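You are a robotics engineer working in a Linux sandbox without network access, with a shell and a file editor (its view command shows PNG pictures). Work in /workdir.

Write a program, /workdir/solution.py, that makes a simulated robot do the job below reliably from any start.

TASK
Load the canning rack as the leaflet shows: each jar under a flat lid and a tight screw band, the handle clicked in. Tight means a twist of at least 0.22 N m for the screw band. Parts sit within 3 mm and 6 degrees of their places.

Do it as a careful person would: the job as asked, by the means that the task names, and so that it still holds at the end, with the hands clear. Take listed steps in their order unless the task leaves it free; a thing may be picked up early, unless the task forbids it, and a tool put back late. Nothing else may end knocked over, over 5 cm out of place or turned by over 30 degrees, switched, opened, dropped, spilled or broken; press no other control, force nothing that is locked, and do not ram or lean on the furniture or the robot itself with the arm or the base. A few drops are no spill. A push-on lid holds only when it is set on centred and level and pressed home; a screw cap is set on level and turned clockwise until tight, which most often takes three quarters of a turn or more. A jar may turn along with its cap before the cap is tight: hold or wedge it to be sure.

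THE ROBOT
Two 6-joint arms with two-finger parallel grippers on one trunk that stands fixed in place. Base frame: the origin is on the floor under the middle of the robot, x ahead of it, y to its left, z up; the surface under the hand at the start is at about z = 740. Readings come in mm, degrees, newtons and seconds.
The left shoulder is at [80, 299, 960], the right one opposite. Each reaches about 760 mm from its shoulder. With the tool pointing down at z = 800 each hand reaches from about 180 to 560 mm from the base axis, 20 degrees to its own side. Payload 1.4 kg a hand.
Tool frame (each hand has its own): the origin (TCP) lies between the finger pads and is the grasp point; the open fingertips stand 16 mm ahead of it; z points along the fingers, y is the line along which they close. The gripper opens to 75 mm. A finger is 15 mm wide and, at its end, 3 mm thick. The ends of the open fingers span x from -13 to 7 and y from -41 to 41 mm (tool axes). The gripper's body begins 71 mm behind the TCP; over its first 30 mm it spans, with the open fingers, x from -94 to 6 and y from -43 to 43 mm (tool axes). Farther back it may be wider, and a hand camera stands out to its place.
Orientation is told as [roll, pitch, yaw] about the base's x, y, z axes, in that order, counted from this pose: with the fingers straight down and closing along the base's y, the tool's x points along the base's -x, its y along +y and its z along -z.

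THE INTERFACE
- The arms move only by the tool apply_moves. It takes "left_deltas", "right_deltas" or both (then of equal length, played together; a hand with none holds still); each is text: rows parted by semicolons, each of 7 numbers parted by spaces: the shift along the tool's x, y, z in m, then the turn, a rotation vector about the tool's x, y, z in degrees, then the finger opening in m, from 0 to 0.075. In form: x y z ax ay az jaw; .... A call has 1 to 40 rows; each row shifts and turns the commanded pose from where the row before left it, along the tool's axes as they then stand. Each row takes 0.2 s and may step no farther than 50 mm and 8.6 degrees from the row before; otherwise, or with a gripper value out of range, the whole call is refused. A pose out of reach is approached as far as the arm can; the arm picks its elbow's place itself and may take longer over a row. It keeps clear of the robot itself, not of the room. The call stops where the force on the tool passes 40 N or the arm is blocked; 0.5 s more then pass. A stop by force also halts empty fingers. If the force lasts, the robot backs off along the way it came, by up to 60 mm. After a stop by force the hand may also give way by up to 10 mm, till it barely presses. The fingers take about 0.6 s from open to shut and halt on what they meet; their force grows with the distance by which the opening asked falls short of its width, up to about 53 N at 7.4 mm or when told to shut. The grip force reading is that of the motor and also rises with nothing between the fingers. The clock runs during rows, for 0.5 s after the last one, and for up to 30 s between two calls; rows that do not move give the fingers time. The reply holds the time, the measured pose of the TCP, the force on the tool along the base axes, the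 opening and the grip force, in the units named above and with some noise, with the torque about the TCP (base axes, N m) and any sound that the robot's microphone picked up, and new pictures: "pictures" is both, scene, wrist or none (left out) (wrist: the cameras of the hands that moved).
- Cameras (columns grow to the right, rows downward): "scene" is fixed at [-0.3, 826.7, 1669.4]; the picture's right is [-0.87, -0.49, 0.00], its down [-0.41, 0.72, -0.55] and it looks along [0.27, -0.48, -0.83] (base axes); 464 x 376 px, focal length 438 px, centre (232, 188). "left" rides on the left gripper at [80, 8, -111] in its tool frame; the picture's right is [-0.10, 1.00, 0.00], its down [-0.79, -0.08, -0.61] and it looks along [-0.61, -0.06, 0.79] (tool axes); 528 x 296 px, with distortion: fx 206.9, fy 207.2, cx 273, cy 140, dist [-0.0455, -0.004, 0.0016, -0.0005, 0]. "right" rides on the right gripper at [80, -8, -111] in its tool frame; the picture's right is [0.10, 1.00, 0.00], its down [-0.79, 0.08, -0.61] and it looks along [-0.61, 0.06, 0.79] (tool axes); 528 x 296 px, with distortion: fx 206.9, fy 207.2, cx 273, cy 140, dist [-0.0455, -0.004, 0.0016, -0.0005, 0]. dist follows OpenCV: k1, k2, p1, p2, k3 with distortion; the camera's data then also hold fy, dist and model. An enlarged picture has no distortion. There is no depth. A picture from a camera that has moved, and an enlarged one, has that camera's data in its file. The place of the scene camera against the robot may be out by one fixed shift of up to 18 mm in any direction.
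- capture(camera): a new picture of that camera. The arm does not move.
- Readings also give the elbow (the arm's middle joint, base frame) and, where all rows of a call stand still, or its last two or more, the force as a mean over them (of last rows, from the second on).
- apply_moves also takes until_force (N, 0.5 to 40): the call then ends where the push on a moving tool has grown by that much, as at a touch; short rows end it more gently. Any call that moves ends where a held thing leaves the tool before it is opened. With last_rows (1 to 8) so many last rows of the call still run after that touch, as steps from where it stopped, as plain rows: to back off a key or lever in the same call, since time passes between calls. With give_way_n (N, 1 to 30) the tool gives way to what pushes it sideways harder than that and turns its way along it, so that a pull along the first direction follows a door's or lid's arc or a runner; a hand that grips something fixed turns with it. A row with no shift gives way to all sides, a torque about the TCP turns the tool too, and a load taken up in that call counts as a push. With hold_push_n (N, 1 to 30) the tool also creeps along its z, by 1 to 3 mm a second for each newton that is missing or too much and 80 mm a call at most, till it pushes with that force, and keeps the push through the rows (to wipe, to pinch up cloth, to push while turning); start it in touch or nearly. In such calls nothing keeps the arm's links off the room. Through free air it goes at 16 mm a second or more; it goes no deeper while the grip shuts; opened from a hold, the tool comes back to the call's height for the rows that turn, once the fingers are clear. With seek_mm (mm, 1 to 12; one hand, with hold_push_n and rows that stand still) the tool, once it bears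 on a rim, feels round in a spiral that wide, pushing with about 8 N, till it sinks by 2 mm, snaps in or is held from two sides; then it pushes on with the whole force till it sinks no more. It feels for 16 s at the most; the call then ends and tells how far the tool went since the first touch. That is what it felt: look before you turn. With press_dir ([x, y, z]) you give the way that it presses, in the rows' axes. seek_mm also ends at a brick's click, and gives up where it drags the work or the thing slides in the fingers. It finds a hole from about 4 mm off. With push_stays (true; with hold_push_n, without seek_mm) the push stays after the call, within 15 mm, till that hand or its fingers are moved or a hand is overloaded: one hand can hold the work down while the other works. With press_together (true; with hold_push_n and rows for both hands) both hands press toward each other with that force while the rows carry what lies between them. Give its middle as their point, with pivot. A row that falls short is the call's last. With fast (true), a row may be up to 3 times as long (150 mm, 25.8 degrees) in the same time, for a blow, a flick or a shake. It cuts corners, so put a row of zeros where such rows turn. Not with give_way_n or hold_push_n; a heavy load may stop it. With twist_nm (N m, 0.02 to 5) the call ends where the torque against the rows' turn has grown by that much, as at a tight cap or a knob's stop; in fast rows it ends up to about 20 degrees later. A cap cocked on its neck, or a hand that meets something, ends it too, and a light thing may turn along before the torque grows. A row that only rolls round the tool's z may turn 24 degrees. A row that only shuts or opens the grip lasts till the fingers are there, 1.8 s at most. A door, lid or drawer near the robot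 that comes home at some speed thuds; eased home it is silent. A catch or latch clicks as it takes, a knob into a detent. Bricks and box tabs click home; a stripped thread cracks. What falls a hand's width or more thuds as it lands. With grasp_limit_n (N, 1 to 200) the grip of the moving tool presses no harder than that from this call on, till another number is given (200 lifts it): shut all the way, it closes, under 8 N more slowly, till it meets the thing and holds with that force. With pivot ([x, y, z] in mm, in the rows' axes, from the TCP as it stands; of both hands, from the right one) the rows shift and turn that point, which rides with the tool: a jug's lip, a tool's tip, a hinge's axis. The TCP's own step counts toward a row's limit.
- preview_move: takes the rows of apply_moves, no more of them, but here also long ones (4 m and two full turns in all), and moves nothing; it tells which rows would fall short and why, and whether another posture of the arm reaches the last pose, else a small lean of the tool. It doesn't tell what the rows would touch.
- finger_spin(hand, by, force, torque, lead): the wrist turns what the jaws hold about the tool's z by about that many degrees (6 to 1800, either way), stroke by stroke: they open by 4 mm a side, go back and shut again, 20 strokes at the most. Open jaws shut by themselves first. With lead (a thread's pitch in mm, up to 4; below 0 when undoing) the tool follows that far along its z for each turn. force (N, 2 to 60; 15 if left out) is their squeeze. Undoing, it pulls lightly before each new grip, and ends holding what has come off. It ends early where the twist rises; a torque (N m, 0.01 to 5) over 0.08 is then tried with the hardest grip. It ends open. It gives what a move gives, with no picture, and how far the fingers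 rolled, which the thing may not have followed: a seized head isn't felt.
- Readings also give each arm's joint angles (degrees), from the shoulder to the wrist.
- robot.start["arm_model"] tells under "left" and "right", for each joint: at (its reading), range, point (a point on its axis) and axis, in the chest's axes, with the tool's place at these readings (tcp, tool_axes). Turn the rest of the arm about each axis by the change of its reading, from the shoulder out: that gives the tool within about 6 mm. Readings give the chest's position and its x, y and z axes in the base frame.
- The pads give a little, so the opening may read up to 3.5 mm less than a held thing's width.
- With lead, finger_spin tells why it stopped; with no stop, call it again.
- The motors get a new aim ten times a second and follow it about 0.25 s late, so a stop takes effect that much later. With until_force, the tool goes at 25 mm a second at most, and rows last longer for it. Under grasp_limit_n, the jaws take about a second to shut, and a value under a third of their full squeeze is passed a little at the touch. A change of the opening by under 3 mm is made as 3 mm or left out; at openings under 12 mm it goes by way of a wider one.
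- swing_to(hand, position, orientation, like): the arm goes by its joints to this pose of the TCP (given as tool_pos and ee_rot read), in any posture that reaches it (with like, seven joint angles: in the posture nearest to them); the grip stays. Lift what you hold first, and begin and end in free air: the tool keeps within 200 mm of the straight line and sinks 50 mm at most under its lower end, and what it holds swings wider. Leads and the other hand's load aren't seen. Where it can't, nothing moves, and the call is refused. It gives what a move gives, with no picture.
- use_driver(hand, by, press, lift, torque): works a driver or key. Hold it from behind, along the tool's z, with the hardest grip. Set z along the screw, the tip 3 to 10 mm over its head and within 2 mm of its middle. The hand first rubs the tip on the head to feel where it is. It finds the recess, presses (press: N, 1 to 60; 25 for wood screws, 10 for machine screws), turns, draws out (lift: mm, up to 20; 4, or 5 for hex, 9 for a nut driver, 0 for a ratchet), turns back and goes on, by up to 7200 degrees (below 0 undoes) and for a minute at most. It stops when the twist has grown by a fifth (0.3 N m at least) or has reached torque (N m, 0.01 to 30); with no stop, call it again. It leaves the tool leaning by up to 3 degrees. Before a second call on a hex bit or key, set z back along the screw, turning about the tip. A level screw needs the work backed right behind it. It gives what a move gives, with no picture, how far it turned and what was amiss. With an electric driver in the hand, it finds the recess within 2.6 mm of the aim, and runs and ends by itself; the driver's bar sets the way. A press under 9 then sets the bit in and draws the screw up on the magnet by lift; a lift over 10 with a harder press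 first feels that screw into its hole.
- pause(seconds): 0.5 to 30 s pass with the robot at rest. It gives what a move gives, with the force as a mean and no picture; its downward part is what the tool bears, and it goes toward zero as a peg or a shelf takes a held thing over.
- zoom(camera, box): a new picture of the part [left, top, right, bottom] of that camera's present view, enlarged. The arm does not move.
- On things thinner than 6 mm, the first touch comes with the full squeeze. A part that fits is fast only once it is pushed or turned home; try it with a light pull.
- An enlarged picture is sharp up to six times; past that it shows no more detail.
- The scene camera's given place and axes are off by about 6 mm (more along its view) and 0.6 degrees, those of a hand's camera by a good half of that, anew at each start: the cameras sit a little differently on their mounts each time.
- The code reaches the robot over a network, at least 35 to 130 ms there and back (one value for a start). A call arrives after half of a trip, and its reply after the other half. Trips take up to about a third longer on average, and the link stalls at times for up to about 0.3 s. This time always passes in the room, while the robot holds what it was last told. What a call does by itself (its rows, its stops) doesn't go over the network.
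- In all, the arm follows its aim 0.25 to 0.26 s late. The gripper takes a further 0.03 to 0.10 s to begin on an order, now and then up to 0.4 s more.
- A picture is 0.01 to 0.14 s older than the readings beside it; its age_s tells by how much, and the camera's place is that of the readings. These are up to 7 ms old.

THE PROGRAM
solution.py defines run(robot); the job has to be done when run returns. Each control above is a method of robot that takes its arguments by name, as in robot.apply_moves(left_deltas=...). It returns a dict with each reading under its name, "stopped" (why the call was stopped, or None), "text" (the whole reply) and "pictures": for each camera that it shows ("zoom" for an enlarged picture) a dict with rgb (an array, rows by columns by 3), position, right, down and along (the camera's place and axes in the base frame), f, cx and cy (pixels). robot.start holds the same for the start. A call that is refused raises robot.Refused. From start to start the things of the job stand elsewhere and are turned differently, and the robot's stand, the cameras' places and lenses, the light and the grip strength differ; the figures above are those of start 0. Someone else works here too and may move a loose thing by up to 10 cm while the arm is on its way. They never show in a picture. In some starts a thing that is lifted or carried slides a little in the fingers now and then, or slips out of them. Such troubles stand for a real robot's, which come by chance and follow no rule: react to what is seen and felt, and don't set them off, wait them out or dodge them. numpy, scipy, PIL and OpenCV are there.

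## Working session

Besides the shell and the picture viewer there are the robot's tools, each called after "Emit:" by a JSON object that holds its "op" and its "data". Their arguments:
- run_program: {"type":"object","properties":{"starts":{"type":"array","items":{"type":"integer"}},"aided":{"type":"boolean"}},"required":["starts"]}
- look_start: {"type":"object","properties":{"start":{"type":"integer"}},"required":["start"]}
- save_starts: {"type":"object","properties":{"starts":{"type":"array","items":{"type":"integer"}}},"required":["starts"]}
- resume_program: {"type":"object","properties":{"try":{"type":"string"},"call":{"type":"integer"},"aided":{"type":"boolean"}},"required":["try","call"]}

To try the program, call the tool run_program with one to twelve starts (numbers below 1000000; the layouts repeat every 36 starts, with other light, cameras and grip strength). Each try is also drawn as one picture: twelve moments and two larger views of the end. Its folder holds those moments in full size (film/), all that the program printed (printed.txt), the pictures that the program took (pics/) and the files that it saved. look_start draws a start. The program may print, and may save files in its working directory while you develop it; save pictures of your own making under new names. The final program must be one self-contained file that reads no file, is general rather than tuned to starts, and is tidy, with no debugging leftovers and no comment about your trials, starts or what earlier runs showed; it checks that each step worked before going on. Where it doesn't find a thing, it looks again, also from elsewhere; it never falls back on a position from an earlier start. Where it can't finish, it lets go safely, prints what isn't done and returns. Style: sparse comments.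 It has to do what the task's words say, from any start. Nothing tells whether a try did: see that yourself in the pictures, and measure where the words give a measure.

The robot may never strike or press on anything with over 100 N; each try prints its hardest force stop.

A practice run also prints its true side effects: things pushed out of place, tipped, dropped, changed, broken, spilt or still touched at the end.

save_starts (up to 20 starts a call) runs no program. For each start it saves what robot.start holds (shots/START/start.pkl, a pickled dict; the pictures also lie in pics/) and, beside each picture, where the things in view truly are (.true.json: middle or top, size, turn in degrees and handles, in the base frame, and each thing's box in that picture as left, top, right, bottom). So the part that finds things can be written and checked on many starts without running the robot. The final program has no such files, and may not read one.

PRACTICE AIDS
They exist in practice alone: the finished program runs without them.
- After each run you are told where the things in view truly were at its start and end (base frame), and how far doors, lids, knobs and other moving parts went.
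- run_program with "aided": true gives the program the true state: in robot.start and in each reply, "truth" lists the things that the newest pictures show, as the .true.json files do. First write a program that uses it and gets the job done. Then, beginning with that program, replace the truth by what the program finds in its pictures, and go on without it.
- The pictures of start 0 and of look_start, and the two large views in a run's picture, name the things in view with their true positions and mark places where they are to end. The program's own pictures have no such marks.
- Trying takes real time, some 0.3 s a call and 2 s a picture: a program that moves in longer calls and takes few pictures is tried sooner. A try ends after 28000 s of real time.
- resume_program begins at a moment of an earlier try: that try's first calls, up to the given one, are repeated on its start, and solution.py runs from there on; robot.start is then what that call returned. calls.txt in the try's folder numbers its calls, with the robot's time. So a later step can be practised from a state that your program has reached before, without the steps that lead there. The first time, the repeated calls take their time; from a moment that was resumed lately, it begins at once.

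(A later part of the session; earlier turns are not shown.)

```bash
cd /workdir; sed -n '/^333 /,/^420 /p' runs/026_start2/notes.txt | cut -c1-150; grep "band height" runs/026_start2/notes.txt | head -70 | awk '{printf "%s:%s ", $1,$5}'
```

```text
333 479s   depth 5.30 2.88 (jar (655 222 785 -168 2) band (516 -29 757 -95 0) rel 73.00 rack (579 256 759 96 0))
335 481s strokes 41 90.00
   identify band [654.5 217.9 830.1] [3.3 -2.3 -1.4] share 0.91/0.5 lean [0.03 -0.18 0.00]
337 483s band height 2.66
339 485s regrip [0.35 -0.42 -1.34]
341 491s stroke [2.0 1.6 -2.1] [0.03 -0.02 0.06]
   identify band [654.6 217.9 828.8] [0.08 0.06 -0.18] share 0.85/0.5 lean [-0.03 -0.14 0.00]
345 497s band height 1.35
346 498s regrip [-0.86 -0.01 -1.40]
348 504s stroke [3.6 1.1 -1.8] [0.02 -0.27 0.07]
   identify band [654.6 217.2 828.1] [0.06 -0.75 0.39] share 0.88/0.5 lean [0.13 -0.24 0.00]
352 510s band height 0.62
352 510s wedge plan 41 1 30.00
355 514s regrip [-0.61 -0.07 0.57]
357 515s before (jar (655 220 784 -162 0) band (516 -29 757 -95 0) rel 67.00 rack (579 256 759 96 0))
360 519s wedge -14.00 11.81 0.11 (jar (657 218 788 -170 12) band (516 -29 757 -95 0) rel 75.00 rack (579 256 759 96 0))
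362 520s wedge -18.00 12.81 0.06 (jar (657 218 788 -170 12) band (516 -29 757 -95 0) rel 75.00 rack (579 256 759 96 0))
   identify band [655.1 216.1 828.2] [0.41 -1.14 0.15] share 0.89/0.5 lean [0.08 -0.24 0.00]
370 531s regrip [-1.0 0.5 -2.5]
372 536s stroke [4.7 3.1 -1.7] [0.08 -0.25 0.06]
   identify band [655.4 216.3 827.0] [0.39 0.21 -0.66] share 0.92/0.5 lean [0.11 -0.33 0.00]
376 542s band height -0.50
376 542s wedge plan 38 1 30.00
377 544s regrip [0.74 -1.19 1.33]
379 546s before (jar (657 220 784 -176 1) band (516 -29 757 -95 0) rel 81.00 rack (579 256 759 96 0))
382 549s wedge -14.00 11.41 0.07 (jar (656 218 788 180 13) band (516 -29 757 -95 0) rel 85.00 rack (579 256 759 96 0))
384 551s wedge -18.00 12.61 0.07 (jar (656 218 788 180 14) band (516 -29 757 -95 0) rel 85.00 rack (579 256 759 96 0))
   identify band [654.9 217.4 827.1] [-0.53 1.08 0.17] share 0.90/0.5 lean [0.10 -0.24 0.00]
392 562s regrip [1.9 -0.7 8.9]
394 567s stroke [2.3 7.3 -3.0] [0.18 -0.26 0.10]
   identify band [654.5 217.6 825.7] [-0.45 0.23 -1.48] share 0.87/0.5 lean [0.10 -0.22 0.00]
398 573s band height -1.81
398 573s wedge plan 41 1 20.00
402 579s regrip [0.1 0.5 -3.7]
404 580s before (jar (656 220 784 157 0) band (516 -29 757 -95 0) rel 108.00 rack (579 256 759 96 0))
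   identify band [655.3 216.7 826.0] [0.80 -0.84 0.35] share 0.90/0.5 lean [0.09 -0.28 0.00]
412 592s regrip [-0.45 -0.69 -0.06]
414 597s stroke [4.0 4.7 -2.0] [0.26 -0.13 0.16]
   identify band [656.1 217.0 825.7] [0.80 0.28 -0.36] share 0.89/0.5 lean [0.06 -0.28 0.00]
418 603s band height -1.82
418 603s wedge plan 34 1 20.00
422 608s regrip [-3.6 1.0 -6.9]
424 610s before (jar (657 220 784 51 0) band (516 -29 757 -95 0) rel -146.00 rack (579 256 759 96 0))
   identify band [655.7 217.2 825.6] [-0.39 0.20 -0.11] share 0.90/0.5 lean [0.08 -0.21 0.00]
433 623s regrip [2.2 -1.1 -0.3]
435 628s stroke [3.9 3.4 -2.1] [0.07 -0.27 0.12]
   identify band [654.8 217.5 825.5] [-0.88 0.25 -0.01] share 0.90/0.5 lean [0.05 -0.25 0.00]
439 634s band height -1.93
439 634s wedge plan 34 1 20.00
443 640s regrip [-2.0 -0.2 -2.8]
445 642s before (jar (656 220 784 -54 0) band (516 -29 757 -95 0) rel -41.00 rack (579 256 759 96 0))
   identify band [654.5 217.3 825.9] [-0.25 -0.21 0.31] share 0.88/0.5 lean [0.07 -0.24 0.00]
454 655s regrip [-0.60 -0.25 -0.09]
456 660s stroke [5.9 3.6 -1.4] [0.12 -0.29 0.18]
   identify band [654.6 217.5 825.5] [0.06 0.19 -0.32] share 0.91/0.5 lean [0.09 -0.18 0.00]
460 666s band height -1.93
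460 666s wedge plan 34 1 20.00
464 672s regrip [-1.6 0.2 -4.2]
466 674s before (jar (656 220 784 -159 0) band (516 -29 757 -95 0) rel 64.00 rack (579 256 759 96 0))
   identify band [654.8 216.7 825.6] [0.24 -0.78 0.03] share 0.89/0.5 lean [0.14 -0.32 0.00]
475 687s regrip [-0.7 -0.3 2.7]
477 692s stroke [3.8 5.0 -2.0] [0.19 -0.08 0.10]
   identify band [655.3 216.6 825.8] [0.47 -0.09 0.24] share 0.90/0.5 lean [0.09 -0.30 0.00]
481 698s band height -1.66
481 698s wedge plan 34 1 20.00
485 704s regrip [0.47 -0.22 0.95]
487 706s before (jar (657 220 784 97 0) band (516 -29 757 -95 0) rel 168.00 rack (579 256 759 96 0))
   identify band [655.7 217.8 826.2] [0.35 1.24 0.41] share 0.89/0.5 lean [0.07 -0.17 0.00]
496 719s regrip [1.4 -0.8 1.9]
498 724s stroke [5.2 3.4 -1.4] [0.15 -0.26 0.15]
   identify band [654.6 218.0 825.8] [-1.02 0.13 -0.40] share 0.89/0.5 lean [0.02 -0.19 0.00]
502 730s band height -1.65
502 730s wedge plan 34 1 20.00
506 736s regrip [-0.05 -0.68 0.94]
508 737s before (jar (656 220 784 -6 0) band (516 -29 757 -95 0) rel -89.00 rack (579 256 759 96 0))
   identify band [654.6 217.5 826.2] [0.01 -0.46 0.35] share 0.90/0.5 lean [0.11 -0.23 0.00]
517 750s regrip [-0.68 -0.66 0.95]
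519 756s stroke [4.8 4.5 -1.7] [0.22 -0.23 0.12]
   identify band [654.9 216.5 826.3] [0.25 -1.04 0.10] share 0.89/0.5 lean [0.11 -0.25 0.00]
523 762s band height -1.20
523 762s wedge plan 38 1 25.00
527 767s regrip [-2.9 2.1 -8.0]
529 769s before (jar (656 220 784 -114 0) band (516 -29 757 -95 0) rel 19.00 rack (579 256 759 96 0))
532 772s wedge -14.00 12.40 0.12 (jar (657 218 788 -128 13) band (516 -29 757 -95 0) rel 33.00 rack (579 256 759 96 0))
   identify band [655.4 216.9 826.0] [0.53 0.43 -0.27] share 0.90/0.5 lean [0.10 -0.25 0.00]
540 783s regrip [-3.9 0.9 -5.9]
542 788s stroke [2.6 5.3 -4.0] [0.20 -0.17 0.12]
   identify band [655.2 216.5 826.1] [-0.22 -0.41 0.13] share 0.90/0.5 lean [0.13 -0.25 0.00]
546 794s band height -1.34
546 794s wedge plan 38 1 25.00
547 796s regrip [1.13 -0.63 1.42]
549 798s before (jar (657 221 785 135 1) band (516 -29 757 -95 0) rel 130.00 rack (579 256 759 96 0))
552 801s wedge -14.00 11.23 0.34 (jar (657 218 788 126 13) band (516 -29 757 -95 0) rel 139.00 rack (579 256 759 96 0))
   identify band [655.5 215.7 826.4] [0.27 -0.80 0.24] share 0.91/0.5 lean [0.08 -0.17 0.00]
561 813s regrip [1.2 -0.5 -1.7]
563 818s stroke [4.5 5.8 -3.0] [0.14 -0.25 0.11]
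   identify band [655.0 217.1 826.8] [-0.46 1.44 0.40] share 0.86/0.5 lean [0.08 -0.25 0.00]
567 824s band height -0.70
567 824s wedge plan 38 1 25.00
571 830s regrip [2.8 0.2 6.4]
573 831s before (jar (656 220 784 43 0) band (516 -29 757 -95 0) rel -138.00 rack (579 256 759 96 0))
576 835s wedge -14.00 12.20 0.07 (jar (657 218 788 27 13) band (516 -29 757 -95 0) rel -122.00 rack (579 256 759 96 0))
   identify band [654.9 218.3 826.7] [-0.07 1.16 -0.09] share 0.94/0.5 lean [0.07 -0.44 0.00]
585 847s regrip [-2.0 0.0 -10.1]
587 852s stroke [1.5 4.8 -9.0] [0.15 -0.27 0.12]
589 856s travel 1 4.33 -0.03
   identify band [655.4 220.8 827.0] [0.5 2.5 0.4] share 0.89/0.5 lean [0.02 -0.18 0.00]
591 860s band height -0.43
591 860s wedge plan 38 1 30.00
595 865s regrip [0.42 0.76 -1.02]
597 867s before (jar (657 224 784 -74 0) band (516 -29 757 -95 0) rel -21.00 rack (579 256 759 96 0))
600 870s wedge -14.00 11.79 0.08 (jar (656 218 788 -88 13) band (516 -29 757 -95 0) rel -7.00 rack (579 256 759 96 0))
602 871s wedge -18.00 13.74 0.13 (jar (656 218 788 -92 14) band (516 -29 757 -95 0) rel -3.00 rack (579 256 759 96 0))
   identify band [654.9 216.9 826.4] [-0.5 -3.9 -0.7] share 0.88/0.5 lean [0.07 -0.20 0.00]
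610 882s regrip [3.7 -1.2 4.7]
612 887s stroke [4.8 5.3 -3.1] [0.22 -0.22 0.13]
   identify band [654.7 216.6 826.7] [-0.22 -0.27 0.34] share 0.87/0.5 lean [0.15 -0.24 0.00]
616 893s band height -0.78
616 893s wedge plan 38 1 25.00
620 899s regrip [4.1 -1.0 3.5]
622 900s before (jar (656 220 784 179 1) band (516 -29 757 -95 0) rel 86.00 rack (579 256 759 96 0))
625 904s wedge -14.00 12.15 0.13 (jar (657 218 788 164 13) band (516 -29 757 -95 0) rel 101.00 rack (579 256 759 96 0))
   identify band [654.9 216.2 826.1] [0.23 -0.39 -0.62] share 0.88/0.5 lean [0.12 -0.29 0.00]
634 916s regrip [3.6 -0.5 4.2]
636 922s stroke [5.8 5.6 -2.7] [0.16 -0.21 0.11]
   identify band [655.9 216.9 826.7] [0.98 0.64 0.59] share 0.88/0.5 lean [0.10 -0.30 0.00]
640 928s band height -0.80
640 928s wedge plan 38 1 30.00
644 933s regrip [3.1 -0.6 7.8]
646 934s before (jar (657 220 784 74 0) band (516 -29 757 -95 0) rel -169.00 rack (579 256 759 96 0))
649 938s wedge -14.00 12.61 0.17 (jar (657 218 788 60 13) band (516 -29 757 -95 0) rel -155.00 rack (579 256 759 96 0))
651 939s wedge -18.00 13.94 0.31 (jar (657 218 788 57 13) band (516 -29 757 -95 0) rel -152.00 rack (579 256 759 96 0))
   identify band [653.7 217.7 826.5] [-2.2 0.8 -0.2] share 0.90/0.5 lean [0.01 -0.43 0.00]
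660 952s regrip [5.0 -3.0 8.8]
662 957s stroke [4.1 6.3 -3.9] [0.14 -0.25 0.08]
664 959s TROUBLE the band does not go down its thread
666 962s == 5 (3 3 3 3 3 4)
666 962s strokes 41 90.00
666 962s travel 1 28.01 24
   identify band [656.6 220.2 826.6] [-1.5 0.5 -3.9] share 0.91/0.5 lean [-0.03 -0.24 0.00]
668 966s band height -0.92
668 966s wedge plan 38 1 30.00
672 972s regrip [3.9 -1.7 10.9]
673 973s TROUBLE the fingers missed the band on its jar
675 976s == 5 (3 3 3 3 3 4)
675 976s strokes 41 90.00
675 976s travel 1 28.01 24
   identify band [656.1 218.6 827.5] [-1.9 -1.2 -3.0] share 0.91/0.5 lean [0.10 -0.28 0.00]
677 978s band height 0.02
677 978s wedge plan 41 1 35.00
681 984s regrip [-0.38 1.03 -0.43]
683 985s before (jar (657 222 784 -37 0) band (516 -29 757 -95 0) rel -58.00 rack (579 256 759 96 0))
686 989s wedge -14.00 12.01 0.06 (jar (657 219 788 -51 12) band (516 -29 757 -95 0) rel -44.00 rack (579 256 759 96 0))
688 990s wedge -18.00 13.76 0.13 (jar (657 218 788 -54 13) band (516 -29 757 -95 0) rel -41.00 rack (579 256 759 96 0))
690 991s wedge -22.00 14.27 0.14 (jar (657 218 788 -59 14) band (516 -29 757 -95 0) rel -36.00 rack (579 256 759 96 0))
692 992s wedge -26.00 15.42 0.23 (jar (657 218 789 -62 15) band (516 -29 757 -95 0) rel -33.00 rack (579 256 759 96 0))
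   identify band [654.8 217.8 826.6] [-1.32 -0.72 -0.92] share 0.85/0.5 lean [0.04 -0.30 0.00]
701 1005s regrip [6.1 -1.4 13.4]
702 1006s TROUBLE the fingers missed the band on its jar
704 1009s == 5 (3 3 3 3 3 4)
704 1009s strokes 41 90.00
704 1009s travel 1 28.01 24
   identify band [653.8 220.4 827.3] [-4.3 0.6 -3.2] share 0.91/0.5 lean [0.22 0.01 0.00]
706 1012s band height -0.19
706 1012s wedge plan 41 1 30.00
710 1017s regrip [0.1 -0.1 -2.4]
712 1018s before (jar (655 223 784 -66 0) band (516 -29 757 -95 0) rel -29.00 rack (579 256 759 96 0))
715 1022s wedge -14.00 11.57 0.14 (jar (656 219 788 -79 11) band (516 -29 757 -95 0) rel -16.00 rack (579 256 759 96 0))
717 1023s wedge -18.00 12.86 0.04 (jar (656 218 788 -84 12) band (516 -29 757 -95 0) rel -11.00 rack (579 256 759 96 0))
   identify band [654.5 217.7 826.1] [0.8 -2.7 -1.2] share 0.87/0.5 lean [0.10 -0.24 0.00]
725 1034s regrip [0.91 -0.31 -1.13]
727 1039s stroke [4.6 4.3 -2.7] [0.18 -0.28 0.10]
   identify band [655.6 217.2 826.4] [1.01 -0.46 0.32] share 0.88/0.5 lean [0.09 -0.30 0.00]
731 1045s band height -1.05
731 1045s wedge plan 38 1 30.00
735 1050s regrip [-1.1 -0.5 -1.9]
737 1052s before (jar (656 220 784 -175 0) band (516 -29 757 -95 0) rel 80.00 rack (579 256 759 96 0))
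740 1055s wedge -14.00 12.17 0.13 (jar (657 219 788 172 12) band (516 -29 757 -95 0) rel 93.00 rack (579 256 759 96 0))
742 1056s wedge -18.00 13.57 0.16 (jar (657 218 788 168 13) band (516 -29 757 -95 0) rel 97.00 rack (579 256 759 96 0))
   identify band [655.1 217.1 826.4] [-0.46 -0.14 -0.01] share 0.87/0.5 lean [0.10 -0.30 0.00]
751 1068s regrip [1.7 -0.5 0.8]
753 1074s stroke [5.0 4.8 -3.3] [0.17 -0.26 0.12]
   identify band [655.9 217.1 826.4] [0.79 -0.01 0.00] share 0.89/0.5 lean [0.11 -0.32 0.00]
757 1080s band height -1.06
757 1080s wedge plan 38 1 30.00
761 1085s regrip [0.9 -0.4 1.8]
763 1086s before (jar (657 220 784 72 0) band (516 -29 757 -95 0) rel -167.00 rack (579 256 759 96 0))
766 1090s wedge -14.00 12.24 0.17 (jar (657 218 788 58 13) band (516 -29 757 -95 0) rel -153.00 rack (579 256 759 96 0))
768 1091s wedge -18.00 13.47 0.15 (jar (657 218 788 54 13) band (516 -29 757 -95 0) rel -149.00 rack (579 256 759 96 0))
   identify band [654.9 217.5 826.1] [-0.97 0.47 -0.35] share 0.87/0.5 lean [0.12 -0.22 0.00]
777 1103s regrip [-1.2 0.5 -2.1]
779 1109s stroke [4.6 4.0 -2.6] [0.15 -0.28 0.11]
   identify band [655.0 217.0 826.1] [0.03 -0.59 -0.00] share 0.90/0.5 lean [0.04 -0.22 0.00]
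783 1115s band height -1.41
783 1115s wedge plan 38 1 25.00
787 1120s regrip [1.7 0.9 -0.2]
789 1122s before (jar (656 220 784 -43 0) band (516 -29 757 -95 0) rel -52.00 rack (579 256 759 96 0))
792 1125s wedge -14.00 12.64 0.10 (jar (657 218 788 -56 12) band (516 -29 757 -95 0) rel -39.00 rack (579 256 759 96 0))
   identify band [655.0 216.8 826.4] [0.04 -0.18 0.32] share 0.88/0.5 lean [0.12 -0.21 0.00]
801 1137s regrip [3.7 -0.3 7.7]
803 1142s stroke [5.2 5.5 -2.3] [0.13 -0.26 0.12]
   identify band [655.3 216.2 826.2] [0.32 -0.61 -0.18] share 0.86/0.5 lean [0.15 -0.30 0.00]
807 1148s band height -1.28
807 1148s wedge plan 34 -1 80.00
808 !! apply_moves None ["left hand out of reach, approached as far as the arm can: row 2 (row 2: the arm can't take that pose from this posture; shor
812 1154s regrip [2.3 0.3 3.8]
814 1156s before (jar (657 223 784 -157 1) band (516 -29 757 -95 0) rel 62.00 rack (579 256 759 96 0))
817 1159s wedge -14.00 7.96 0.36 (jar (654 224 788 -148 14) band (516 -29 757 -95 0) rel 53.00 rack (579 256 759 96 0))
819 1160s wedge -18.00 14.81 0.50 (jar (653 224 788 -149 14) band (516 -29 757 -95 0) rel 54.00 rack (579 256 759 96 0))
821 1162s wedge -22.00 17.07 0.71 (jar (653 224 789 -151 15) band (516 -29 757 -95 0) rel 56.00 rack (579 256 759 96 0))
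   identify band [656.9 221.1 827.4] [1.6 4.9 1.2] share 0.84/0.5 lean [0.12 -0.42 0.00]
827 1168s tight ([-1.17 1.29 -0.04] 0.43) (jar (657 222 784 -167 0) band (516 -29 757 -95 0) rel 72.00 rack (579 256 759 96 0))
827 1168s == 0 (3 3 3 3 3 5)
827 1168s travel 1 23.52 22.52
   identify band [513.1 -31.3 766.0] [-4.3 -3.7 5.0] share 1.00/0.5 lean [-0.73 -0.24 0.00]
829 1173s pick left band [513.1 -31.3 766.0] (33.25 -50.61 41)
831 1176s at [-0.67 -0.54 0.44] 88.51
832 1178s width 53.60
833 1179s travel 1 32.31 24
835 1183s hold [-2.8 0.0 8.2] [-3.4 -0.1 8.9] 0.96 [-0.25 -0.40 -0.00]
   identify lid [646.0 305.8 821.3] [-3.3 1.5 -3.4] share 1.00/0.5 lean [0.07 -0.37 0.00]
835 1183s target lid [-3.3 1.5 -3.4] 0.37 (648 307 821 -137 0)
841 1191s hook 0.00 40.22 [1.9 -0.8 5.4] 49.03
842 1192s   drawn [2.5 0.2 6.8]
843 1192s hold [-3.4 -0.1 8.9] [-3.2 -0.1 8.5] 0.92 [-0.2 8.5 0.0]
844 1192s   depth -7.04 8.46 (jar (646 307 784 -38 0) band (648 307 834 -45 9) rel -7.00 rack (579 256 759 96 0))
847 1194s   lifted [4.2 0.3 1.0] (jar (646 307 784 -38 0) band (650 307 857 -45 9) rel -7.00 rack (579 256 759 96 0))
847 1194s travel 1 29.00 19.65
849 1196s hold [-3.2 -0.1 8.5] [-3.4 -0.1 8.9] 1.00 [-0.11 0.13 0.00]
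   identify lid [646.0 306.4 823.2] [-3.3 2.0 -1.5] share 0.99/0.5 lean [-0.02 -0.57 0.00]
849 1196s target lid [-3.3 2.0 -1.5] 0.57 (647 307 821 -138 0)
852 1201s hook 0.00 39.71 [2.0 -1.1 -2.8] 45.97
853 1202s   drawn [0.0 -0.9 -2.6]
854 1204s   level [-2.2 -0.9 -5.8]
855 1204s hold [-3.4 -0.1 8.9] [-2.9 -0.1 8.1] 0.89 [-0.2 -2.7 -0.0]
< truncated lines 236-266 >
....00 rack (579 256 759 96 0))
907 1259s wedge -54.00 19.66 0.18 (jar (645 303 789 -49 18) band (640 292 824 155 18) rel -156.00 rack (579 256 759 96 0))
909 1260s wedge -58.00 19.57 0.23 (jar (644 303 789 -49 18) band (640 292 824 152 18) rel -159.00 rack (579 256 759 96 0))
   identify band [644.9 304.3 827.4] [-2.0 -2.5 -0.7] share 0.91/0.5 lean [0.33 -0.24 0.00]
916 1272s regrip [-0.11 -0.14 1.26]
918 1277s stroke [1.4 1.5 -2.9] [0.07 0.15 0.06]
   identify band [645.4 303.3 826.0] [0.45 -1.02 -0.77] share 0.92/0.5 lean [0.32 -0.28 0.00]
922 1284s band height -1.51
922 1284s wedge plan 30 1 70.00
926 1290s regrip [0.2 0.4 1.7]
928 1292s before (jar (646 305 784 -52 1) band (646 305 820 43 1) rel 95.00 rack (579 256 759 96 0))
931 1295s wedge -14.00 11.76 0.06 (jar (646 303 789 -60 15) band (645 294 823 29 15) rel 89.00 rack (579 256 759 96 0))
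933 1296s wedge -18.00 13.62 0.09 (jar (645 303 789 -61 16) band (643 294 823 25 16) rel 86.00 rack (579 256 759 96 0))
935 1298s wedge -22.00 14.78 0.08 (jar (645 303 789 -62 17) band (643 293 823 21 17) rel 83.00 rack (579 256 759 96 0))
937 1299s wedge -26.00 15.79 0.09 (jar (645 303 789 -62 17) band (642 293 823 18 17) rel 80.00 rack (579 256 759 96 0))
939 1300s wedge -30.00 17.15 0.08 (jar (645 303 789 -62 17) band (642 293 823 14 17) rel 76.00 rack (579 256 759 96 0))
941 1302s wedge -34.00 18.13 0.12 (jar (645 303 789 -62 18) band (642 292 823 11 18) rel 73.00 rack (579 256 759 96 0))
943 1303s wedge -38.00 18.84 0.16 (jar (645 303 789 -63 18) band (642 292 823 8 18) rel 71.00 rack (579 256 759 96 0))
945 1304s wedge -42.00 19.15 0.18 (jar (645 303 789 -63 18) band (642 292 823 4 18) rel 67.00 rack (579 256 759 96 0))
947 1305s wedge -46.00 19.17 0.20 (jar (645 303 789 -63 18) band (641 293 823 1 18) rel 64.00 rack (579 256 759 96 0))
949 1306s wedge -50.00 19.24 0.24 (jar (645 303 789 -63 18) band (641 293 823 -3 18) rel 60.00 rack (579 256 759 96 0))
951 1308s wedge -54.00 19.31 0.29 (jar (645 303 789 -64 18) band (641 293 823 -6 18) rel 58.00 rack (579 256 759 96 0))
953 1309s wedge -58.00 19.27 0.32 (jar (644 303 790 -64 18) band (640 293 823 -10 18) rel 54.00 rack (579 256 759 96 0))
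   identify band [644.8 303.8 825.8] [-0.60 0.45 -0.17] share 0.93/0.5 lean [0.29 -0.21 0.00]
959 1320s regrip [0.19 -0.25 0.10]
961 1325s stroke [2.5 4.5 -3.1] [0.06 0.02 0.12]
   identify band [644.5 303.8 824.8] [-0.25 -0.01 -1.04] share 0.93/0.5 lean [0.35 -0.23 0.00]
965 1332s band height -2.72
965 1332s wedge plan 30 1 70.00
968 1337s regrip [-0.07 0.20 -0.56]
970 1339s before (jar (645 306 784 -115 0) band (645 306 818 -124 0) rel -9.00 rack (578 256 759 97 0))
973 1342s wedge -14.00 11.56 0.07 (jar (645 303 788 -129 14) band (644 295 821 -138 14) rel -9.00 rack (578 256 759 97 0))
975 1343s wedge -18.00 13.52 0.05 (jar (645 303 789 -133 15) band (643 295 821 -142 15) rel -9.00 rack (578 256 759 97 0))
977 1344s wedge -22.00 14.77 0.05 (jar (644 303 789 -138 17) band (642 294 822 -147 17) rel -9.00 rack (578 256 759 97 0))
979 1346s wedge -26.00 16.47 0.21 (jar (644 303 789 -140 18) band (641 293 822 -150 18) rel -10.00 rack (578 256 759 97 0))
981 1347s wedge -30.00 17.75 0.39 (jar (644 303 789 -140 18) band (641 293 822 -152 18) rel -12.00 rack (578 256 759 97 0))
983 1348s wedge -34.00 18.72 0.60 (jar (644 303 789 -141 18) band (640 293 822 -154 18) rel -13.00 rack (578 256 759 97 0))
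   identify band [645.4 308.3 827.3] [0.9 4.6 2.5] share 0.86/0.5 lean [-0.30 -0.52 0.00]
989 1355s tight ([-3.9 4.0 -0.2] 0.60) (jar (645 308 784 -156 0) band (645 308 818 -170 0) rel -14.00 rack (578 256 759 97 0))
989 1355s == 4 (5 3 3 3 3 5)
989 1355s travel 1 28.32 24
   identify band [409.9 35.0 764.7] [-1.1 1.2 3.7] share 1.00/0.5 lean [-0.46 -0.42 0.00]
991 1359s pick left band [409.9 35.0 764.7] (26.25 -22.18 34)
995 1364s at [0.57 0.36 0.53] 118.40
996 1365s width 53.80
997 1367s travel 1 20.06 10.43
999 1370s hold [-1.6 -0.0 7.8] [-2.4 -0.1 7.5] 0.94 [0.15 -0.09 -0.00]
   identify lid [586.1 170.4 822.0] [-3.1 0.5 -2.7] share 1.00/0.5 lean [-0.40 -0.66 0.00]
999 1370s target lid [-3.1 0.5 -2.7] 0.78 (588 172 821 -175 0)
1003 1375s hook 0.00 33.95 [0.9 0.7 -1.7] 57.05
1004 1377s   drawn [-0.74 -0.52 -0.38]
1005 1378s   level [-2.5 0.2 -4.5]
1006 1378s hold [-2.4 -0.1 7.5] [-2.2 -0.1 7.3] 0.99 [-0.8 -2.0 0.0]
1007 1378s   depth 4.39 2.18 (jar (586 172 785 -115 1) band (585 173 824 49 2) rel 164.00 rack (578 256 759 97 0))
1009 1380s strokes 30 130.00
   identify band [585.6 170.1 830.7] [2.5 -1.4 -0.5] share 0.96/0.5 lean [0.09 -0.46 0.00]
1011 1383s band height 3.22
1013 1386s regrip [-0.48 0.52 0.07]
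1015 1392s stroke [1.0 2.6 -2.5] [-0.05 -0.11 0.08]
   identify band [586.2 168.5 828.6] [0.6 -1.6 -0.5] share 0.94/0.5 lean [0.09 -0.41 0.00]
1019 1399s band height 1.08
1022 1403s regrip [0.7 -0.4 1.7]
1024 1409s stroke [0.6 2.3 -2.5] [0.14 -0.21 0.02]
   identify band [586.8 168.1 826.8] [0.53 -0.40 -0.69] share 0.92/0.5 lean [0.10 -0.37 0.00]
1028 1416s band height -0.69
1028 1416s wedge plan 25 1 80.00
1031 1422s regrip [-0.32 0.31 0.88]
1033 1423s before (jar (587 170 784 -111 1) band (587 170 820 158 1) rel -91.00 rack (578 256 759 97 0))
1036 1426s wedge -14.00 12.05 0.03 (jar (586 168 789 -115 15) band (583 160 823 145 15) rel -100.00 rack (578 256 759 97 0))
1038 1428s wedge -18.00 13.38 0.05 (jar (585 168 789 -116 16) band (582 159 823 141 16) rel -103.00 rack (578 256 759 97 0))
1040 1429s wedge -22.00 14.19 0.03 (jar (585 168 789 -117 17) band (581 159 823 137 17) rel -106.00 rack (578 256 759 97 0))
1042 1430s wedge -26.00 15.24 0.05 (jar (585 168 789 -117 17) band (581 159 823 133 17) rel -110.00 rack (578 256 759 97 0))
1044 1432s wedge -30.00 16.16 0.09 (jar (585 168 789 -117 17) band (581 159 823 130 17) rel -113.00 rack (578 256 759 97 0))
1046 1433s wedge -34.00 17.52 0.10 (jar (585 168 789 -117 17) band (580 159 823 127 18) rel -116.00 rack (578 256 759 97 0))
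1048 1434s wedge -38.00 18.32 0.11 (jar (585 168 789 -117 18) band (580 159 823 123 18) rel -120.00 rack (578 256 759 97 0))
1050 1435s wedge -42.00 18.70 0.19 (jar (585 168 789 -117 18) band (580 159 823 120 18) rel -123.00 rack (578 256 759 97 0))
1052 1437s wedge -46.00 18.81 0.24 (jar (585 168 789 -117 18) band (580 159 823 116 18) rel -127.00 rack (578 256 759 97 0))
1054 1438s wedge -50.00 18.85 0.23 (jar (585 168 789 -117 18) band (580 159 823 113 18) rel -130.00 rack (578 256 759 97 0))
1056 1439s wedge -54.00 18.90 0.27 (jar (584 168 789 -117 18) band (580 159 823 109 18) rel -134.00 rack (578 256 759 97 0))
1058 1440s wedge -58.00 18.95 0.24 (jar (584 168 789 -117 18) band (579 159 823 105 18) rel -138.00 rack (578 256 759 96 0))
1060 1442s wedge -62.00 19.12 0.33 (jar (583 168 789 -117 18) band (577 159 823 101 18) rel -142.00 rack (577 256 759 96 0))
1062 1443s wedge -66.00 19.18 0.33 (jar (583 168 790 -117 17) band (577 159 823 97 18) rel -146.00 rack (577 256 759 96 0))
1064 1444s wedge -70.00 19.16 0.36 (jar (582 168 790 -117 17) band (576 160 823 93 17) rel -150.00 rack (577 256 759 96 0))
   identify band [583.2 167.7 826.3] [-3.6 -0.4 -0.5] share 0.95/0.5 lean [0.13 -0.42 0.00]
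1071 1456s regrip [-0.14 0.75 1.12]
1073 1462s stroke [4.4 7.4 -2.0] [0.04 -0.32 0.12]
   identify band [584.4 167.4 825.4] [1.25 -0.31 -0.86] share 0.95/0.5 lean [0.07 -0.42 0.00]
1077 1469s band height -2.04
1077 1469s wedge plan 20 1 80.00
1081 1476s regrip [0.5 -0.4 1.5]
1083 1477s before (jar (584 170 784 148 1) band (584 169 818 -51 1) rel 161.00 rack (577 255 759 96 0))
1086 1480s wedge -14.00 11.49 0.10 (jar (583 168 789 136 15) band (579 160 821 -63 15) rel 161.00 rack (577 255 759 96 0))
1088 1481s wedge -18.00 12.87 0.20 (jar (582 168 789 133 16) band (578 160 822 -66 16) rel 161.00 rack (577 255 759 96 0))
1090 1483s wedge -22.00 13.65 0.29 (jar (582 167 789 131 16) band (578 159 822 -69 16) rel 160.00 rack (577 255 759 96 0))
1092 1484s wedge -26.00 14.26 0.35 (jar (582 168 789 128 16) band (578 159 822 -73 16) rel 159.00 rack (577 255 759 96 0))
1094 1485s wedge -30.00 14.85 0.53 (jar (582 168 789 127 16) band (578 159 822 -75 16) rel 158.00 rack (577 255 759 96 0))
   identify band [586.0 172.6 827.2] [1.6 5.3 1.8] share 0.99/0.5 lean [-0.70 -0.50 0.00]
1100 1491s tight ([-3.2 2.7 -0.3] 0.86) (jar (586 173 784 108 0) band (586 173 818 -94 0) rel 158.00 rack (577 255 759 96 0))
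1100 1491s == 1 (5 3 3 3 5 5)
1100 1491s travel 1 34.92 24
1101 1496s travel 1 27.92 24
   identify band [712.8 -141.9 751.4] [17.8 1.0 -9.6] share 0.58/0.5 lean [-1.8 3.2 -0.4]
1103 1500s travel 1 33.86 24
   identify band [705.4 -145.6 753.3] [-7.3 -3.7 1.9] share 1.00/0.5 lean [0.09 0.28 0.00]
1105 1503s draw nearer right [705.4 -145.6 753.3]
1105 1503s travel 5 65.10 24
1113 1521s travel 1 18.16 16.82
   identify band [683.3 -137.2 754.1] [21.6 19.0 0.7] share 0.61/0.5 lean [2.4 -4.0 -0.6]
1115 1525s travel 1 34.52 24
   identify band [672.7 -138.0 766.9] [11.0 18.2 13.5] share 0.65/0.5 lean [4.0 2.8 0.4]
1117 1527s travel 1 39.04 24
1118 1529s travel 1 27.92 22.35
   identify band [674.2 -142.8 759.6] [1.5 -4.8 -7.2] share 0.45/0.5 lean [3.3 -0.2 -0.1]
1120 1530s travel 1 37.85 24
   identify band [670.4 -142.2 769.8] [-2.3 -4.2 2.9] share 0.45/0.5 lean [-4.1 2.3 0.0]
1122 1533s travel 1 72.33 24
1124 1536s scan ((band [404.3 -141.2 761.0] 0.42) (band [684.5 -135.4 761.0] 0.57) (band [702.4 -48.5 761.0] 0.58))
1124 1536s travel 1 27.92 24
   identify band [666.8 -139.0 763.2] [-17.7 -3.6 2.2] share 0.50/0.5 lean [-1.2 2.7 0.0]
1126 1539s travel 1 26.46 17.99
   identify band [678.8 -138.5 758.7] [-5.7 -3.1 -2.3] share 0.41/0.5 lean [3.4 -3.5 -0.5]
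1128 1542s travel 1 75.38 24
1130 1545s scan ((band [404.3 -141.2 761.0] 0.42) (band [701.6 -49.6 761.0] 0.65) (band [683.1 -136.4 761.0] 0.24))
1130 1545s travel 1 83.37 24
   identify band [708.5 -44.8 753.7] [6.9 4.8 -7.3] share 1.00/0.5 lean [0.13 0.37 0.00]
1132 1549s draw nearer right [708.5 -44.8 753.7]
1132 1549s travel 4 35.56 24
1140 1567s travel 5 17.75 12.99
   identify band [666.5 -61.1 753.7] [0.00 0.00 0.00] share 0.00/0.85 lean [0.00 0.00 0.00]
1142 1576s travel 1 30.49 23.31
   identify band [666.5 -61.1 753.7] [0.00 0.00 0.00] share 0.00/0.85 lean [0.00 0.00 0.00]
1144 1578s travel 1 65.52 24
1146 1581s scan ((band [404.3 -141.2 761.0] 0.42) (band [683.1 -136.4 761.0] 0.24) (band [676.1 13.7 761.0] 0.31))
1146 1581s travel 1 177.78 24
1147 1584s travel 1 124.71 24
1149 1589s scan ((band [683.1 -136.4 761.0] 0.24) (band [676.1 13.7 761.0] 0.31) (band [408.9 -151.7 761.0] 0.56))
1149 1589s travel 1 22.18 21.18
   identify band [402.8 -144.2 768.3] [-6.1 7.5 7.3] share 1.00/0.5 lean [-0.72 -0.33 0.00]
1151 1592s pick left band [402.8 -144.2 768.3] (22.94 -37.31 30)
1155 1597s at [0.6 -0.2 1.6] 69.23
1156 1599s width 53.00
1157 1600s travel 1 20.49 9.99
1159 1605s hold [-0.4 -0.0 8.2] [-1.4 -0.0 7.8] 0.98 [-0.07 -0.06 -0.00]
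   identify lid [568.1 339.2 823.0] [-3.6 0.2 -1.6] share 1.00/0.5 lean [-0.57 -0.78 0.00]
1159 1605s target lid [-3.6 0.2 -1.6] 0.96 (569 340 821 -130 0)
1163 1610s hook 0.00 29.78 [-0.2 0.1 -3.3] 63.52
1164 1612s   drawn [-3.0 -0.7 -2.7]
1165 1613s   level [-5.5 -0.5 -5.7]
1166 1613s hold [-1.4 -0.0 7.8] [-1.5 -0.1 7.9] 0.96 [0.6 -3.9 0.0]
1167 1613s   depth 5.69 3.92 (jar (566 339 785 166 3) band (564 339 824 -177 3) rel 17.00 rack (577 255 759 96 0))
1169 1615s strokes 15 165.00
   identify band [568.2 339.6 829.8] [5.8 1.3 -1.1] share 1.03/0.5 lean [0.49 -0.23 0.00]
1171 1619s band height 2.35
1174 1622s regrip [0.57 0.08 -0.30]
1176 1630s stroke [0.3 2.4 -1.6] [0.15 0.12 0.07]
   identify band [568.7 339.6 827.1] [0.57 0.04 -0.65] share 1.00/0.5 lean [0.48 -0.18 0.00]
1180 1637s band height -0.36
1180 1637s wedge plan 20 -1 80.00
1181 1639s regrip [1.0 -0.8 1.7]
1183 1640s before (jar (568 340 784 162 0) band (568 340 821 18 0) rel -144.00 rack (577 255 759 96 0))
1186 1644s wedge -14.00 13.20 0.09 (jar (565 341 788 158 13) band (556 344 824 5 13) rel -153.00 rack (577 255 759 96 0))
1188 1645s wedge -18.00 14.10 0.05 (jar (564 341 788 158 14) band (556 344 824 1 14) rel -157.00 rack (577 255 759 96 0))
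1190 1646s wedge -22.00 14.86 0.06 (jar (564 341 788 159 14) band (556 344 824 -3 14) rel -162.00 rack (577 255 759 96 0))
1192 1647s wedge -26.00 15.28 0.11 (jar (564 341 788 159 14) band (556 344 824 -6 14) rel -165.00 rack (577 255 759 96 0))
1194 1649s wedge -30.00 15.73 0.12 (jar (564 341 789 159 14) band (556 344 824 -10 15) rel -169.00 rack (577 255 759 96 0))
1196 1650s wedge -34.00 15.97 0.18 (jar (564 341 789 159 15) band (556 345 824 -13 15) rel -172.00 rack (577 255 759 96 0))
1198 1651s wedge -38.00 16.45 0.22 (jar (564 342 789 159 15) band (556 345 824 -17 15) rel -176.00 rack (577 255 759 96 0))
1200 1652s wedge -42.00 16.57 0.21 (jar (564 342 789 159 15) band (556 345 824 -21 15) rel -180.00 rack (577 255 759 96 0))
1202 1654s wedge -46.00 16.73 0.23 (jar (564 342 789 160 15) band (556 346 824 -24 15) rel 176.00 rack (577 255 759 96 0))
1204 1655s wedge -50.00 16.75 0.26 (jar (565 342 789 161 15) band (557 347 824 -28 15) rel 171.00 rack (577 255 759 96 0))
1206 1656s wedge -54.00 17.09 0.19 (jar (565 342 789 162 15) band (557 348 824 -32 15) rel 166.00 rack (577 255 759 96 0))
1208 1658s wedge -58.00 17.62 0.17 (jar (565 343 790 163 16) band (558 350 824 -36 16) rel 161.00 rack (577 255 759 96 0))
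1210 1659s wedge -62.00 18.49 0.13 (jar (565 343 790 165 16) band (559 351 824 -39 17) rel 156.00 rack (577 255 759 96 0))
1212 1660s wedge -66.00 19.67 0.11 (jar (565 343 790 166 17) band (560 352 824 -43 17) rel 151.00 rack (577 255 759 96 0))
1214 1661s wedge -70.00 20.45 0.13 (jar (566 343 789 167 17) band (561 353 824 -47 17) rel 146.00 rack (577 255 759 96 0))
   identify band [570.2 338.8 826.7] [1.50 -0.87 -0.41] share 1.00/0.5 lean [0.50 -0.08 0.00]
1222 1673s regrip [1.5 -0.1 1.8]
1224 1680s stroke [-0.4 5.9 -3.3] [0.12 -0.29 0.13]
   identify band [569.9 341.4 824.9] [-0.3 2.7 -1.8] share 1.00/0.5 lean [0.54 -0.08 0.00]
1228 1688s band height -2.61
1228 1688s wedge plan 20 -1 80.00
1231 1692s regrip [1.04 -0.58 -0.12]
1233 1694s before (jar (569 342 784 118 0) band (569 342 818 132 0) rel 14.00 rack (577 256 759 96 0))
1236 1697s wedge -14.00 13.11 0.37 (jar (565 341 788 109 12) band (558 343 821 120 12) rel 11.00 rack (577 256 759 96 0))
1238 1698s wedge -18.00 14.65 0.59 (jar (565 341 788 108 12) band (558 343 821 118 13) rel 10.00 rack (577 256 759 96 0))
   identify band [570.4 340.2 825.7] [0.52 -1.25 0.79] share 0.97/0.5 lean [0.43 -0.28 0.00]
1244 1704s tight ([-1.3 1.2 -1.8] 0.52) (jar (570 341 784 93 0) band (570 341 818 102 0) rel 9.00 rack (577 256 759 96 0))
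337:2.66 345:1.35 352:0.62 376:-0.50 398:-1.81 418:-1.82 439:-1.93 460:-1.93 481:-1.66 502:-1.65 523:-1.20 546:-1.34 567:-0.70 591:-0.43 616:-0.78 640:-0.80 668:-0.92 677:0.02 706:-0.19 731:-1.05 757:-1.06 783:-1.41 807:-1.28 860:1.94 867:0.59 878:0.64 922:-1.51 965:-2.72 1011:3.22 1019:1.08 1028:-0.69 1077:-2.04 1171:2.35 1180:-0.36 1228:-2.61 
```

```bash
cd /workdir/dev; cat tr.py; cat sq.py; sed -n '/^538 /,/^560 /p' ../runs/026_start18/notes.txt | cut -c1-150; python3 sq.py 26 18 545 553
```

```text
from tools import *
# tr.py run start kinds [from to]: changes in the truth of things in the rack area
run,s=map(int,sys.argv[1:3]); kinds=sys.argv[3].split(','); a,b=(map(int,sys.argv[4:6]) if len(sys.argv)>4 else (0,99999))
L=loadlog((run,s),False); last=[]
for n,name,kw,r in L:
    if not r.get('pictures'): continue
    new=[]
    for t in r.get('truth') or []:
        if not any(k in t['name'] for k in kinds): continue
        key=(t['name'],np.array(t['centre']),t['tilt'])
        same=[q for q in last if q[0]==key[0] and np.abs(q[1]-key[1]).max()<1.5 and abs(q[2]-key[2])<2]
        if not same:
            last=[q for q in last if not (q[0]==key[0] and np.linalg.norm(q[1]-key[1])<20)]+[key]
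            if n>0 and key[1][2]<845: new.append('%s(%d %d %d t%d)'%(t['name'].split()[-1][0],*key[1],key[2]))
    if new and a<=n<=b: print(n,' '.join(new),end=' | ')
print()
from tools import *
exec(open('m_geo.py').read())
def sequence(run,s,a0,b0,hand='left'):
    L=loadlog((run,s),False); side=SIDE[hand]
    p,a=pose_of(L[0][3],hand)
    for n,name,kw,r in L[1:]:
        if name=='swing_to' and kw['hand']==hand: p=np.array(kw['position']); a=Rotation.from_euler('xyz',kw['orientation'],degrees=True).as_matrix()@DOWN
        if name=='apply_moves' and hand+'_deltas' in kw:
            for row in kw[hand+'_deltas'].split(';'):
                v=np.array(row.split(),float); p=p+a@v[:3]*1000; a=a@rot(v[3:6])
            P,A=pose_of(r,hand); q=inverse(side,P,A); qc=inverse(side,p,a)
            if a0<=n<=b0: print(n,len(kw[hand+'_deltas'].split(';')),P,'q',q,'lead',qc-q,np.array(r.get(hand+'_mean force',r[hand+'_force'])).round(0))
        elif a0<=n<=b0: print(n,name,[(t['name'][-4:],t['centre'],t['tilt']) for t in r.get('truth',[]) if t['centre'][2]>780 and flat(np.array(t['centre'])-P)<60])
if __name__=='__main__': sequence(*map(int,sys.argv[1:5]),*sys.argv[5:])
538 772s tight ([-1.4 -3.2 -1.1] 0.15) (jar (583 176 784 -175 0) band (616 253 818 -110 0) rel 65.00 rack (532 245 759 6 0))
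538 772s == 1 (5 3 3 3 3 5)
538 772s travel 1 15.77 14.77
   identify band [500.2 60.6 762.7] [-5.9 -5.4 1.7] share 0.96/0.5 lean [-0.59 -0.29 0.00]
540 775s pick left band [500.2 60.6 762.7] (4.25 -27.68 10)
542 778s at [0.08 -0.23 0.45] 58.62
543 780s width 52.80
544 781s travel 1 19.09 13.03
546 787s hold [0.2 0.0 6.2] [0.9 -0.2 5.9] 0.82 [-0.33 -1.25 -0.00]
   identify lid [569.4 323.1 824.0] [2.5 1.0 1.2] share 1.04/0.5 lean [-1.21 -1.48 0.00]
546 787s target lid [2.5 1.0 1.2] 1.91 (567 324 821 -138 0)
552 796s hook 0.00 9.79 [1.1 -32.0 4.6] 26.88
553 797s   drawn [-9.0 0.5 -10.5]
554 798s   level [-18.3 -8.3 2.2]
555 800s   wiggled [-19.1 -7.0 1.5]
556 800s hold [0.9 -0.2 5.9] [1.0 -0.3 5.9] 1.00 [0.33 -0.84 0.02]
557 800s   depth -1.43 0.90 (jar (565 322 784 -23 0) band (576 307 833 119 1) rel 142.00 rack (532 245 759 6 0))
560 802s   lifted [4.3 0.1 0.2] (jar (565 322 784 -23 0) band (576 307 855 119 1) rel 142.00 rack (532 245 759 6 0))
545 25 [557.8 344.2 900.3] q [-6.76 53.83 43.24 78.28 99.85 84.8 ] lead [-0.26 -1.45  2.33 -0.28  0.62  0.63] [2. 0. 1.]
546 zoom [(' jar', [568.0, 323.0, 784.0], 0), (' lid', [567.0, 324.0, 821.0], 0), ('band', [557.0, 342.0, 884.0], 1)]
547 6 [573.3 330.2 854.8] q [-8.46 61.69 39.96 75.22 89.3  82.86] lead [-0.45 -0.07  1.31 -1.22 -0.69 -0.32] [-2. -1. -0.]
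548 3 [574.7 329.1 861.8] q [-8.21 61.63 38.43 76.35 89.65 82.9 ] lead [-0.26  0.06  1.51 -0.7  -0.14 -0.04] [-2. -0. -0.]
549 3 [570.1 330.2 847.4] q [-8.19 63.45 38.03 76.97 90.31 82.8 ] lead [-0.02 -1.25  0.39 -0.17 -0.17  0.1 ] [ 3.  1. -1.]
550 3 [577.4 329.7 865.5] q [-8.14 62.82 35.25 78.11 89.92 82.85] lead [-0.05 -0.11  2.78 -1.    0.04 -0.05] [-3. -1.  0.]
551 3 [583.9 330.7 856.3] q [-8.09 66.13 30.87 79.06 90.11 82.89] lead [-0.05 -2.36  4.36 -0.11 -0.02 -0.04] [-3.  0. -1.]
552 4 [597.9 331.2 849.3] q [-8.02 69.06 26.88 77.83 89.81 82.75] lead [-0.07  0.5   4.35  1.36  0.79  0.1 ] [-4. -1.  6.]
553 4 [569.3 317.5 835.3] q [-7.18 62.05 43.71 72.53 89.1  83.54] lead [ 0.24 -2.87  3.38 -1.7  -0.61  0.69] [ 4.  0. -0.]
```

```bash
cd /workdir/dev; sed -n '/^665 /,/^730 /p' ../runs/026_start4/notes.txt | cut -c1-170; tail -3 ../runs/026_start4/notes.txt | cut -c1-200; ls ../runs/026_start4
```

```text
665 952s tight ([-0.02 -0.31 -0.29] 0.60) (jar (351 142 784 45 0) band (429 114 818 17 0) rel -28.00 rack (415 196 759 -81 0))
665 952s == 2 (5 5 3 5 5 5)
665 952s travel 1 27.08 22.26
666 956s travel 1 28.32 24
   identify band [631.2 -26.6 761.3] [9.9 -7.1 -4.1] share 1.00/0.5 lean [0.0 13.3 -0.0]
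668 961s travel 1 37.42 24
   identify band [630.4 -27.5 762.0] [-0.88 -0.93 0.75] share 1.00/0.5 lean [0.2 13.3 0.9]
670 963s draw nearer right [630.4 -27.5 762.0]
670 963s travel 1 44.01 24
682 980s travel 1 48.09 24
683 984s travel 1 27.05 24
   identify band [582.3 -47.2 766.1] [-7.4 -0.3 4.1] share 1.00/0.85 lean [-0.36 -0.47 0.00]
685 991s pick left band [582.3 -47.2 766.1] (37.14 -33.22 44)
688 994s at [0.48 0.62 -0.20] 62.88
689 996s width 52.70
690 997s travel 1 22.54 21.54
692 1001s hold [-3.7 -0.0 8.4] [-2.1 0.4 8.1] 0.48 [9.7 -7.1 0.7]
692 1001s travel 1 49.10 24
694 1003s hold [-3.7 -0.0 8.4] [-3.0 0.0 10.7] 0.43 [7.5 -6.2 0.5]
   identify lid [334.8 226.0 822.0] [-3.7 0.2 -0.7] share 0.99/0.5 lean [0.02 -0.40 0.00]
694 1003s target lid [-3.7 0.2 -0.7] 0.40 (334 226 821 -143 0)
697 1007s hook 0.00 43.67 [4.6 1.6 3.2] 145.51
698 1009s   drawn [1.33 1.15 -0.74]
699 1010s   level [2.8 0.4 -1.2]
700 1012s   wiggled [3.9 0.5 -0.9]
701 1012s hold [-3.7 -0.0 8.4] [6.6 4.3 -1.8] 0.32 [2.2 8.6 0.0]
702 1012s   depth 0.85 6.16 (jar (338 226 785 163 1) band (401 278 818 -111 0) rel 86.00 rack (415 196 759 -81 0))
705 1014s   lifted [4.2 0.3 1.0] (jar (334 227 784 163 0) band (401 278 818 -111 0) rel 86.00 rack (415 196 759 -81 0))
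705 1014s travel 1 20.93 8.73
707 1016s hold [-3.7 -0.0 8.4] [10.7 4.5 -6.7] 0.38 [1.2 6.3 0.0]
707 1016s travel 1 49.10 24
709 1018s hold [-3.7 -0.0 8.4] [3.7 -1.2 2.1] 0.45 [-4.2 -3.2 -0.3]
   identify lid [329.5 229.0 823.7] [-9.0 3.2 1.1] share 0.99/0.5 lean [2.6 5.6 0.0]
709 1018s target lid [-9.0 3.2 1.1] 6.22 (329 229 822 -147 6)
709 1018s travel 1 21.90 20.90
711 !! apply_moves stopped in row 4 (left hand): the force on the tool passed its limit at 40 N (the readings are from after the stop); the commanded pose is now the meas
712 1023s TROUBLE the left arm stopped: stopped in row 4 (left hand): the force on the tool passed its limit at 40 N (the readings are from after the stop); the commanded
714 1025s == 2 (5 5 2 5 5 5)
714 1025s travel 1 13.13 12.13
   identify lid [330.6 228.6 824.4] [-7.9 2.8 1.8] share 0.60/0.5 lean [3.6 8.9 0.2]
716 1029s lid off [-7.9 2.8 1.8] 9.57 (329 229 822 -147 6) (334 227 784 163 0)
716 1029s travel 1 -8.87 -9.87
719 1035s pinch -7.87 10 [-0.21 0.59 1.25]
720 1037s   width 47.40
   identify lid [334.0 226.9 822.0] [-4.5 1.0 -0.7] share 0.99/0.5 lean [-0.48 -0.99 0.00]
723 1040s lid off [-4.5 1.0 -0.7] 1.10 (333 227 821 -145 0) (334 227 784 164 0)
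723 1040s == 2 (5 5 3 5 5 5)
723 1040s travel 1 13.04 9.68
725 1044s TROUBLE the band has slipped out
728 1048s travel 1 90.43 24
730 1051s scan ()
916 1314s travel 1 228.00 24
918 1317s scan ()
918 1317s TROUBLE no band is to be seen
calls.txt
film
film.png
log.pkl
notes.txt
pics
printed.txt
solution.py
states.pkl
```

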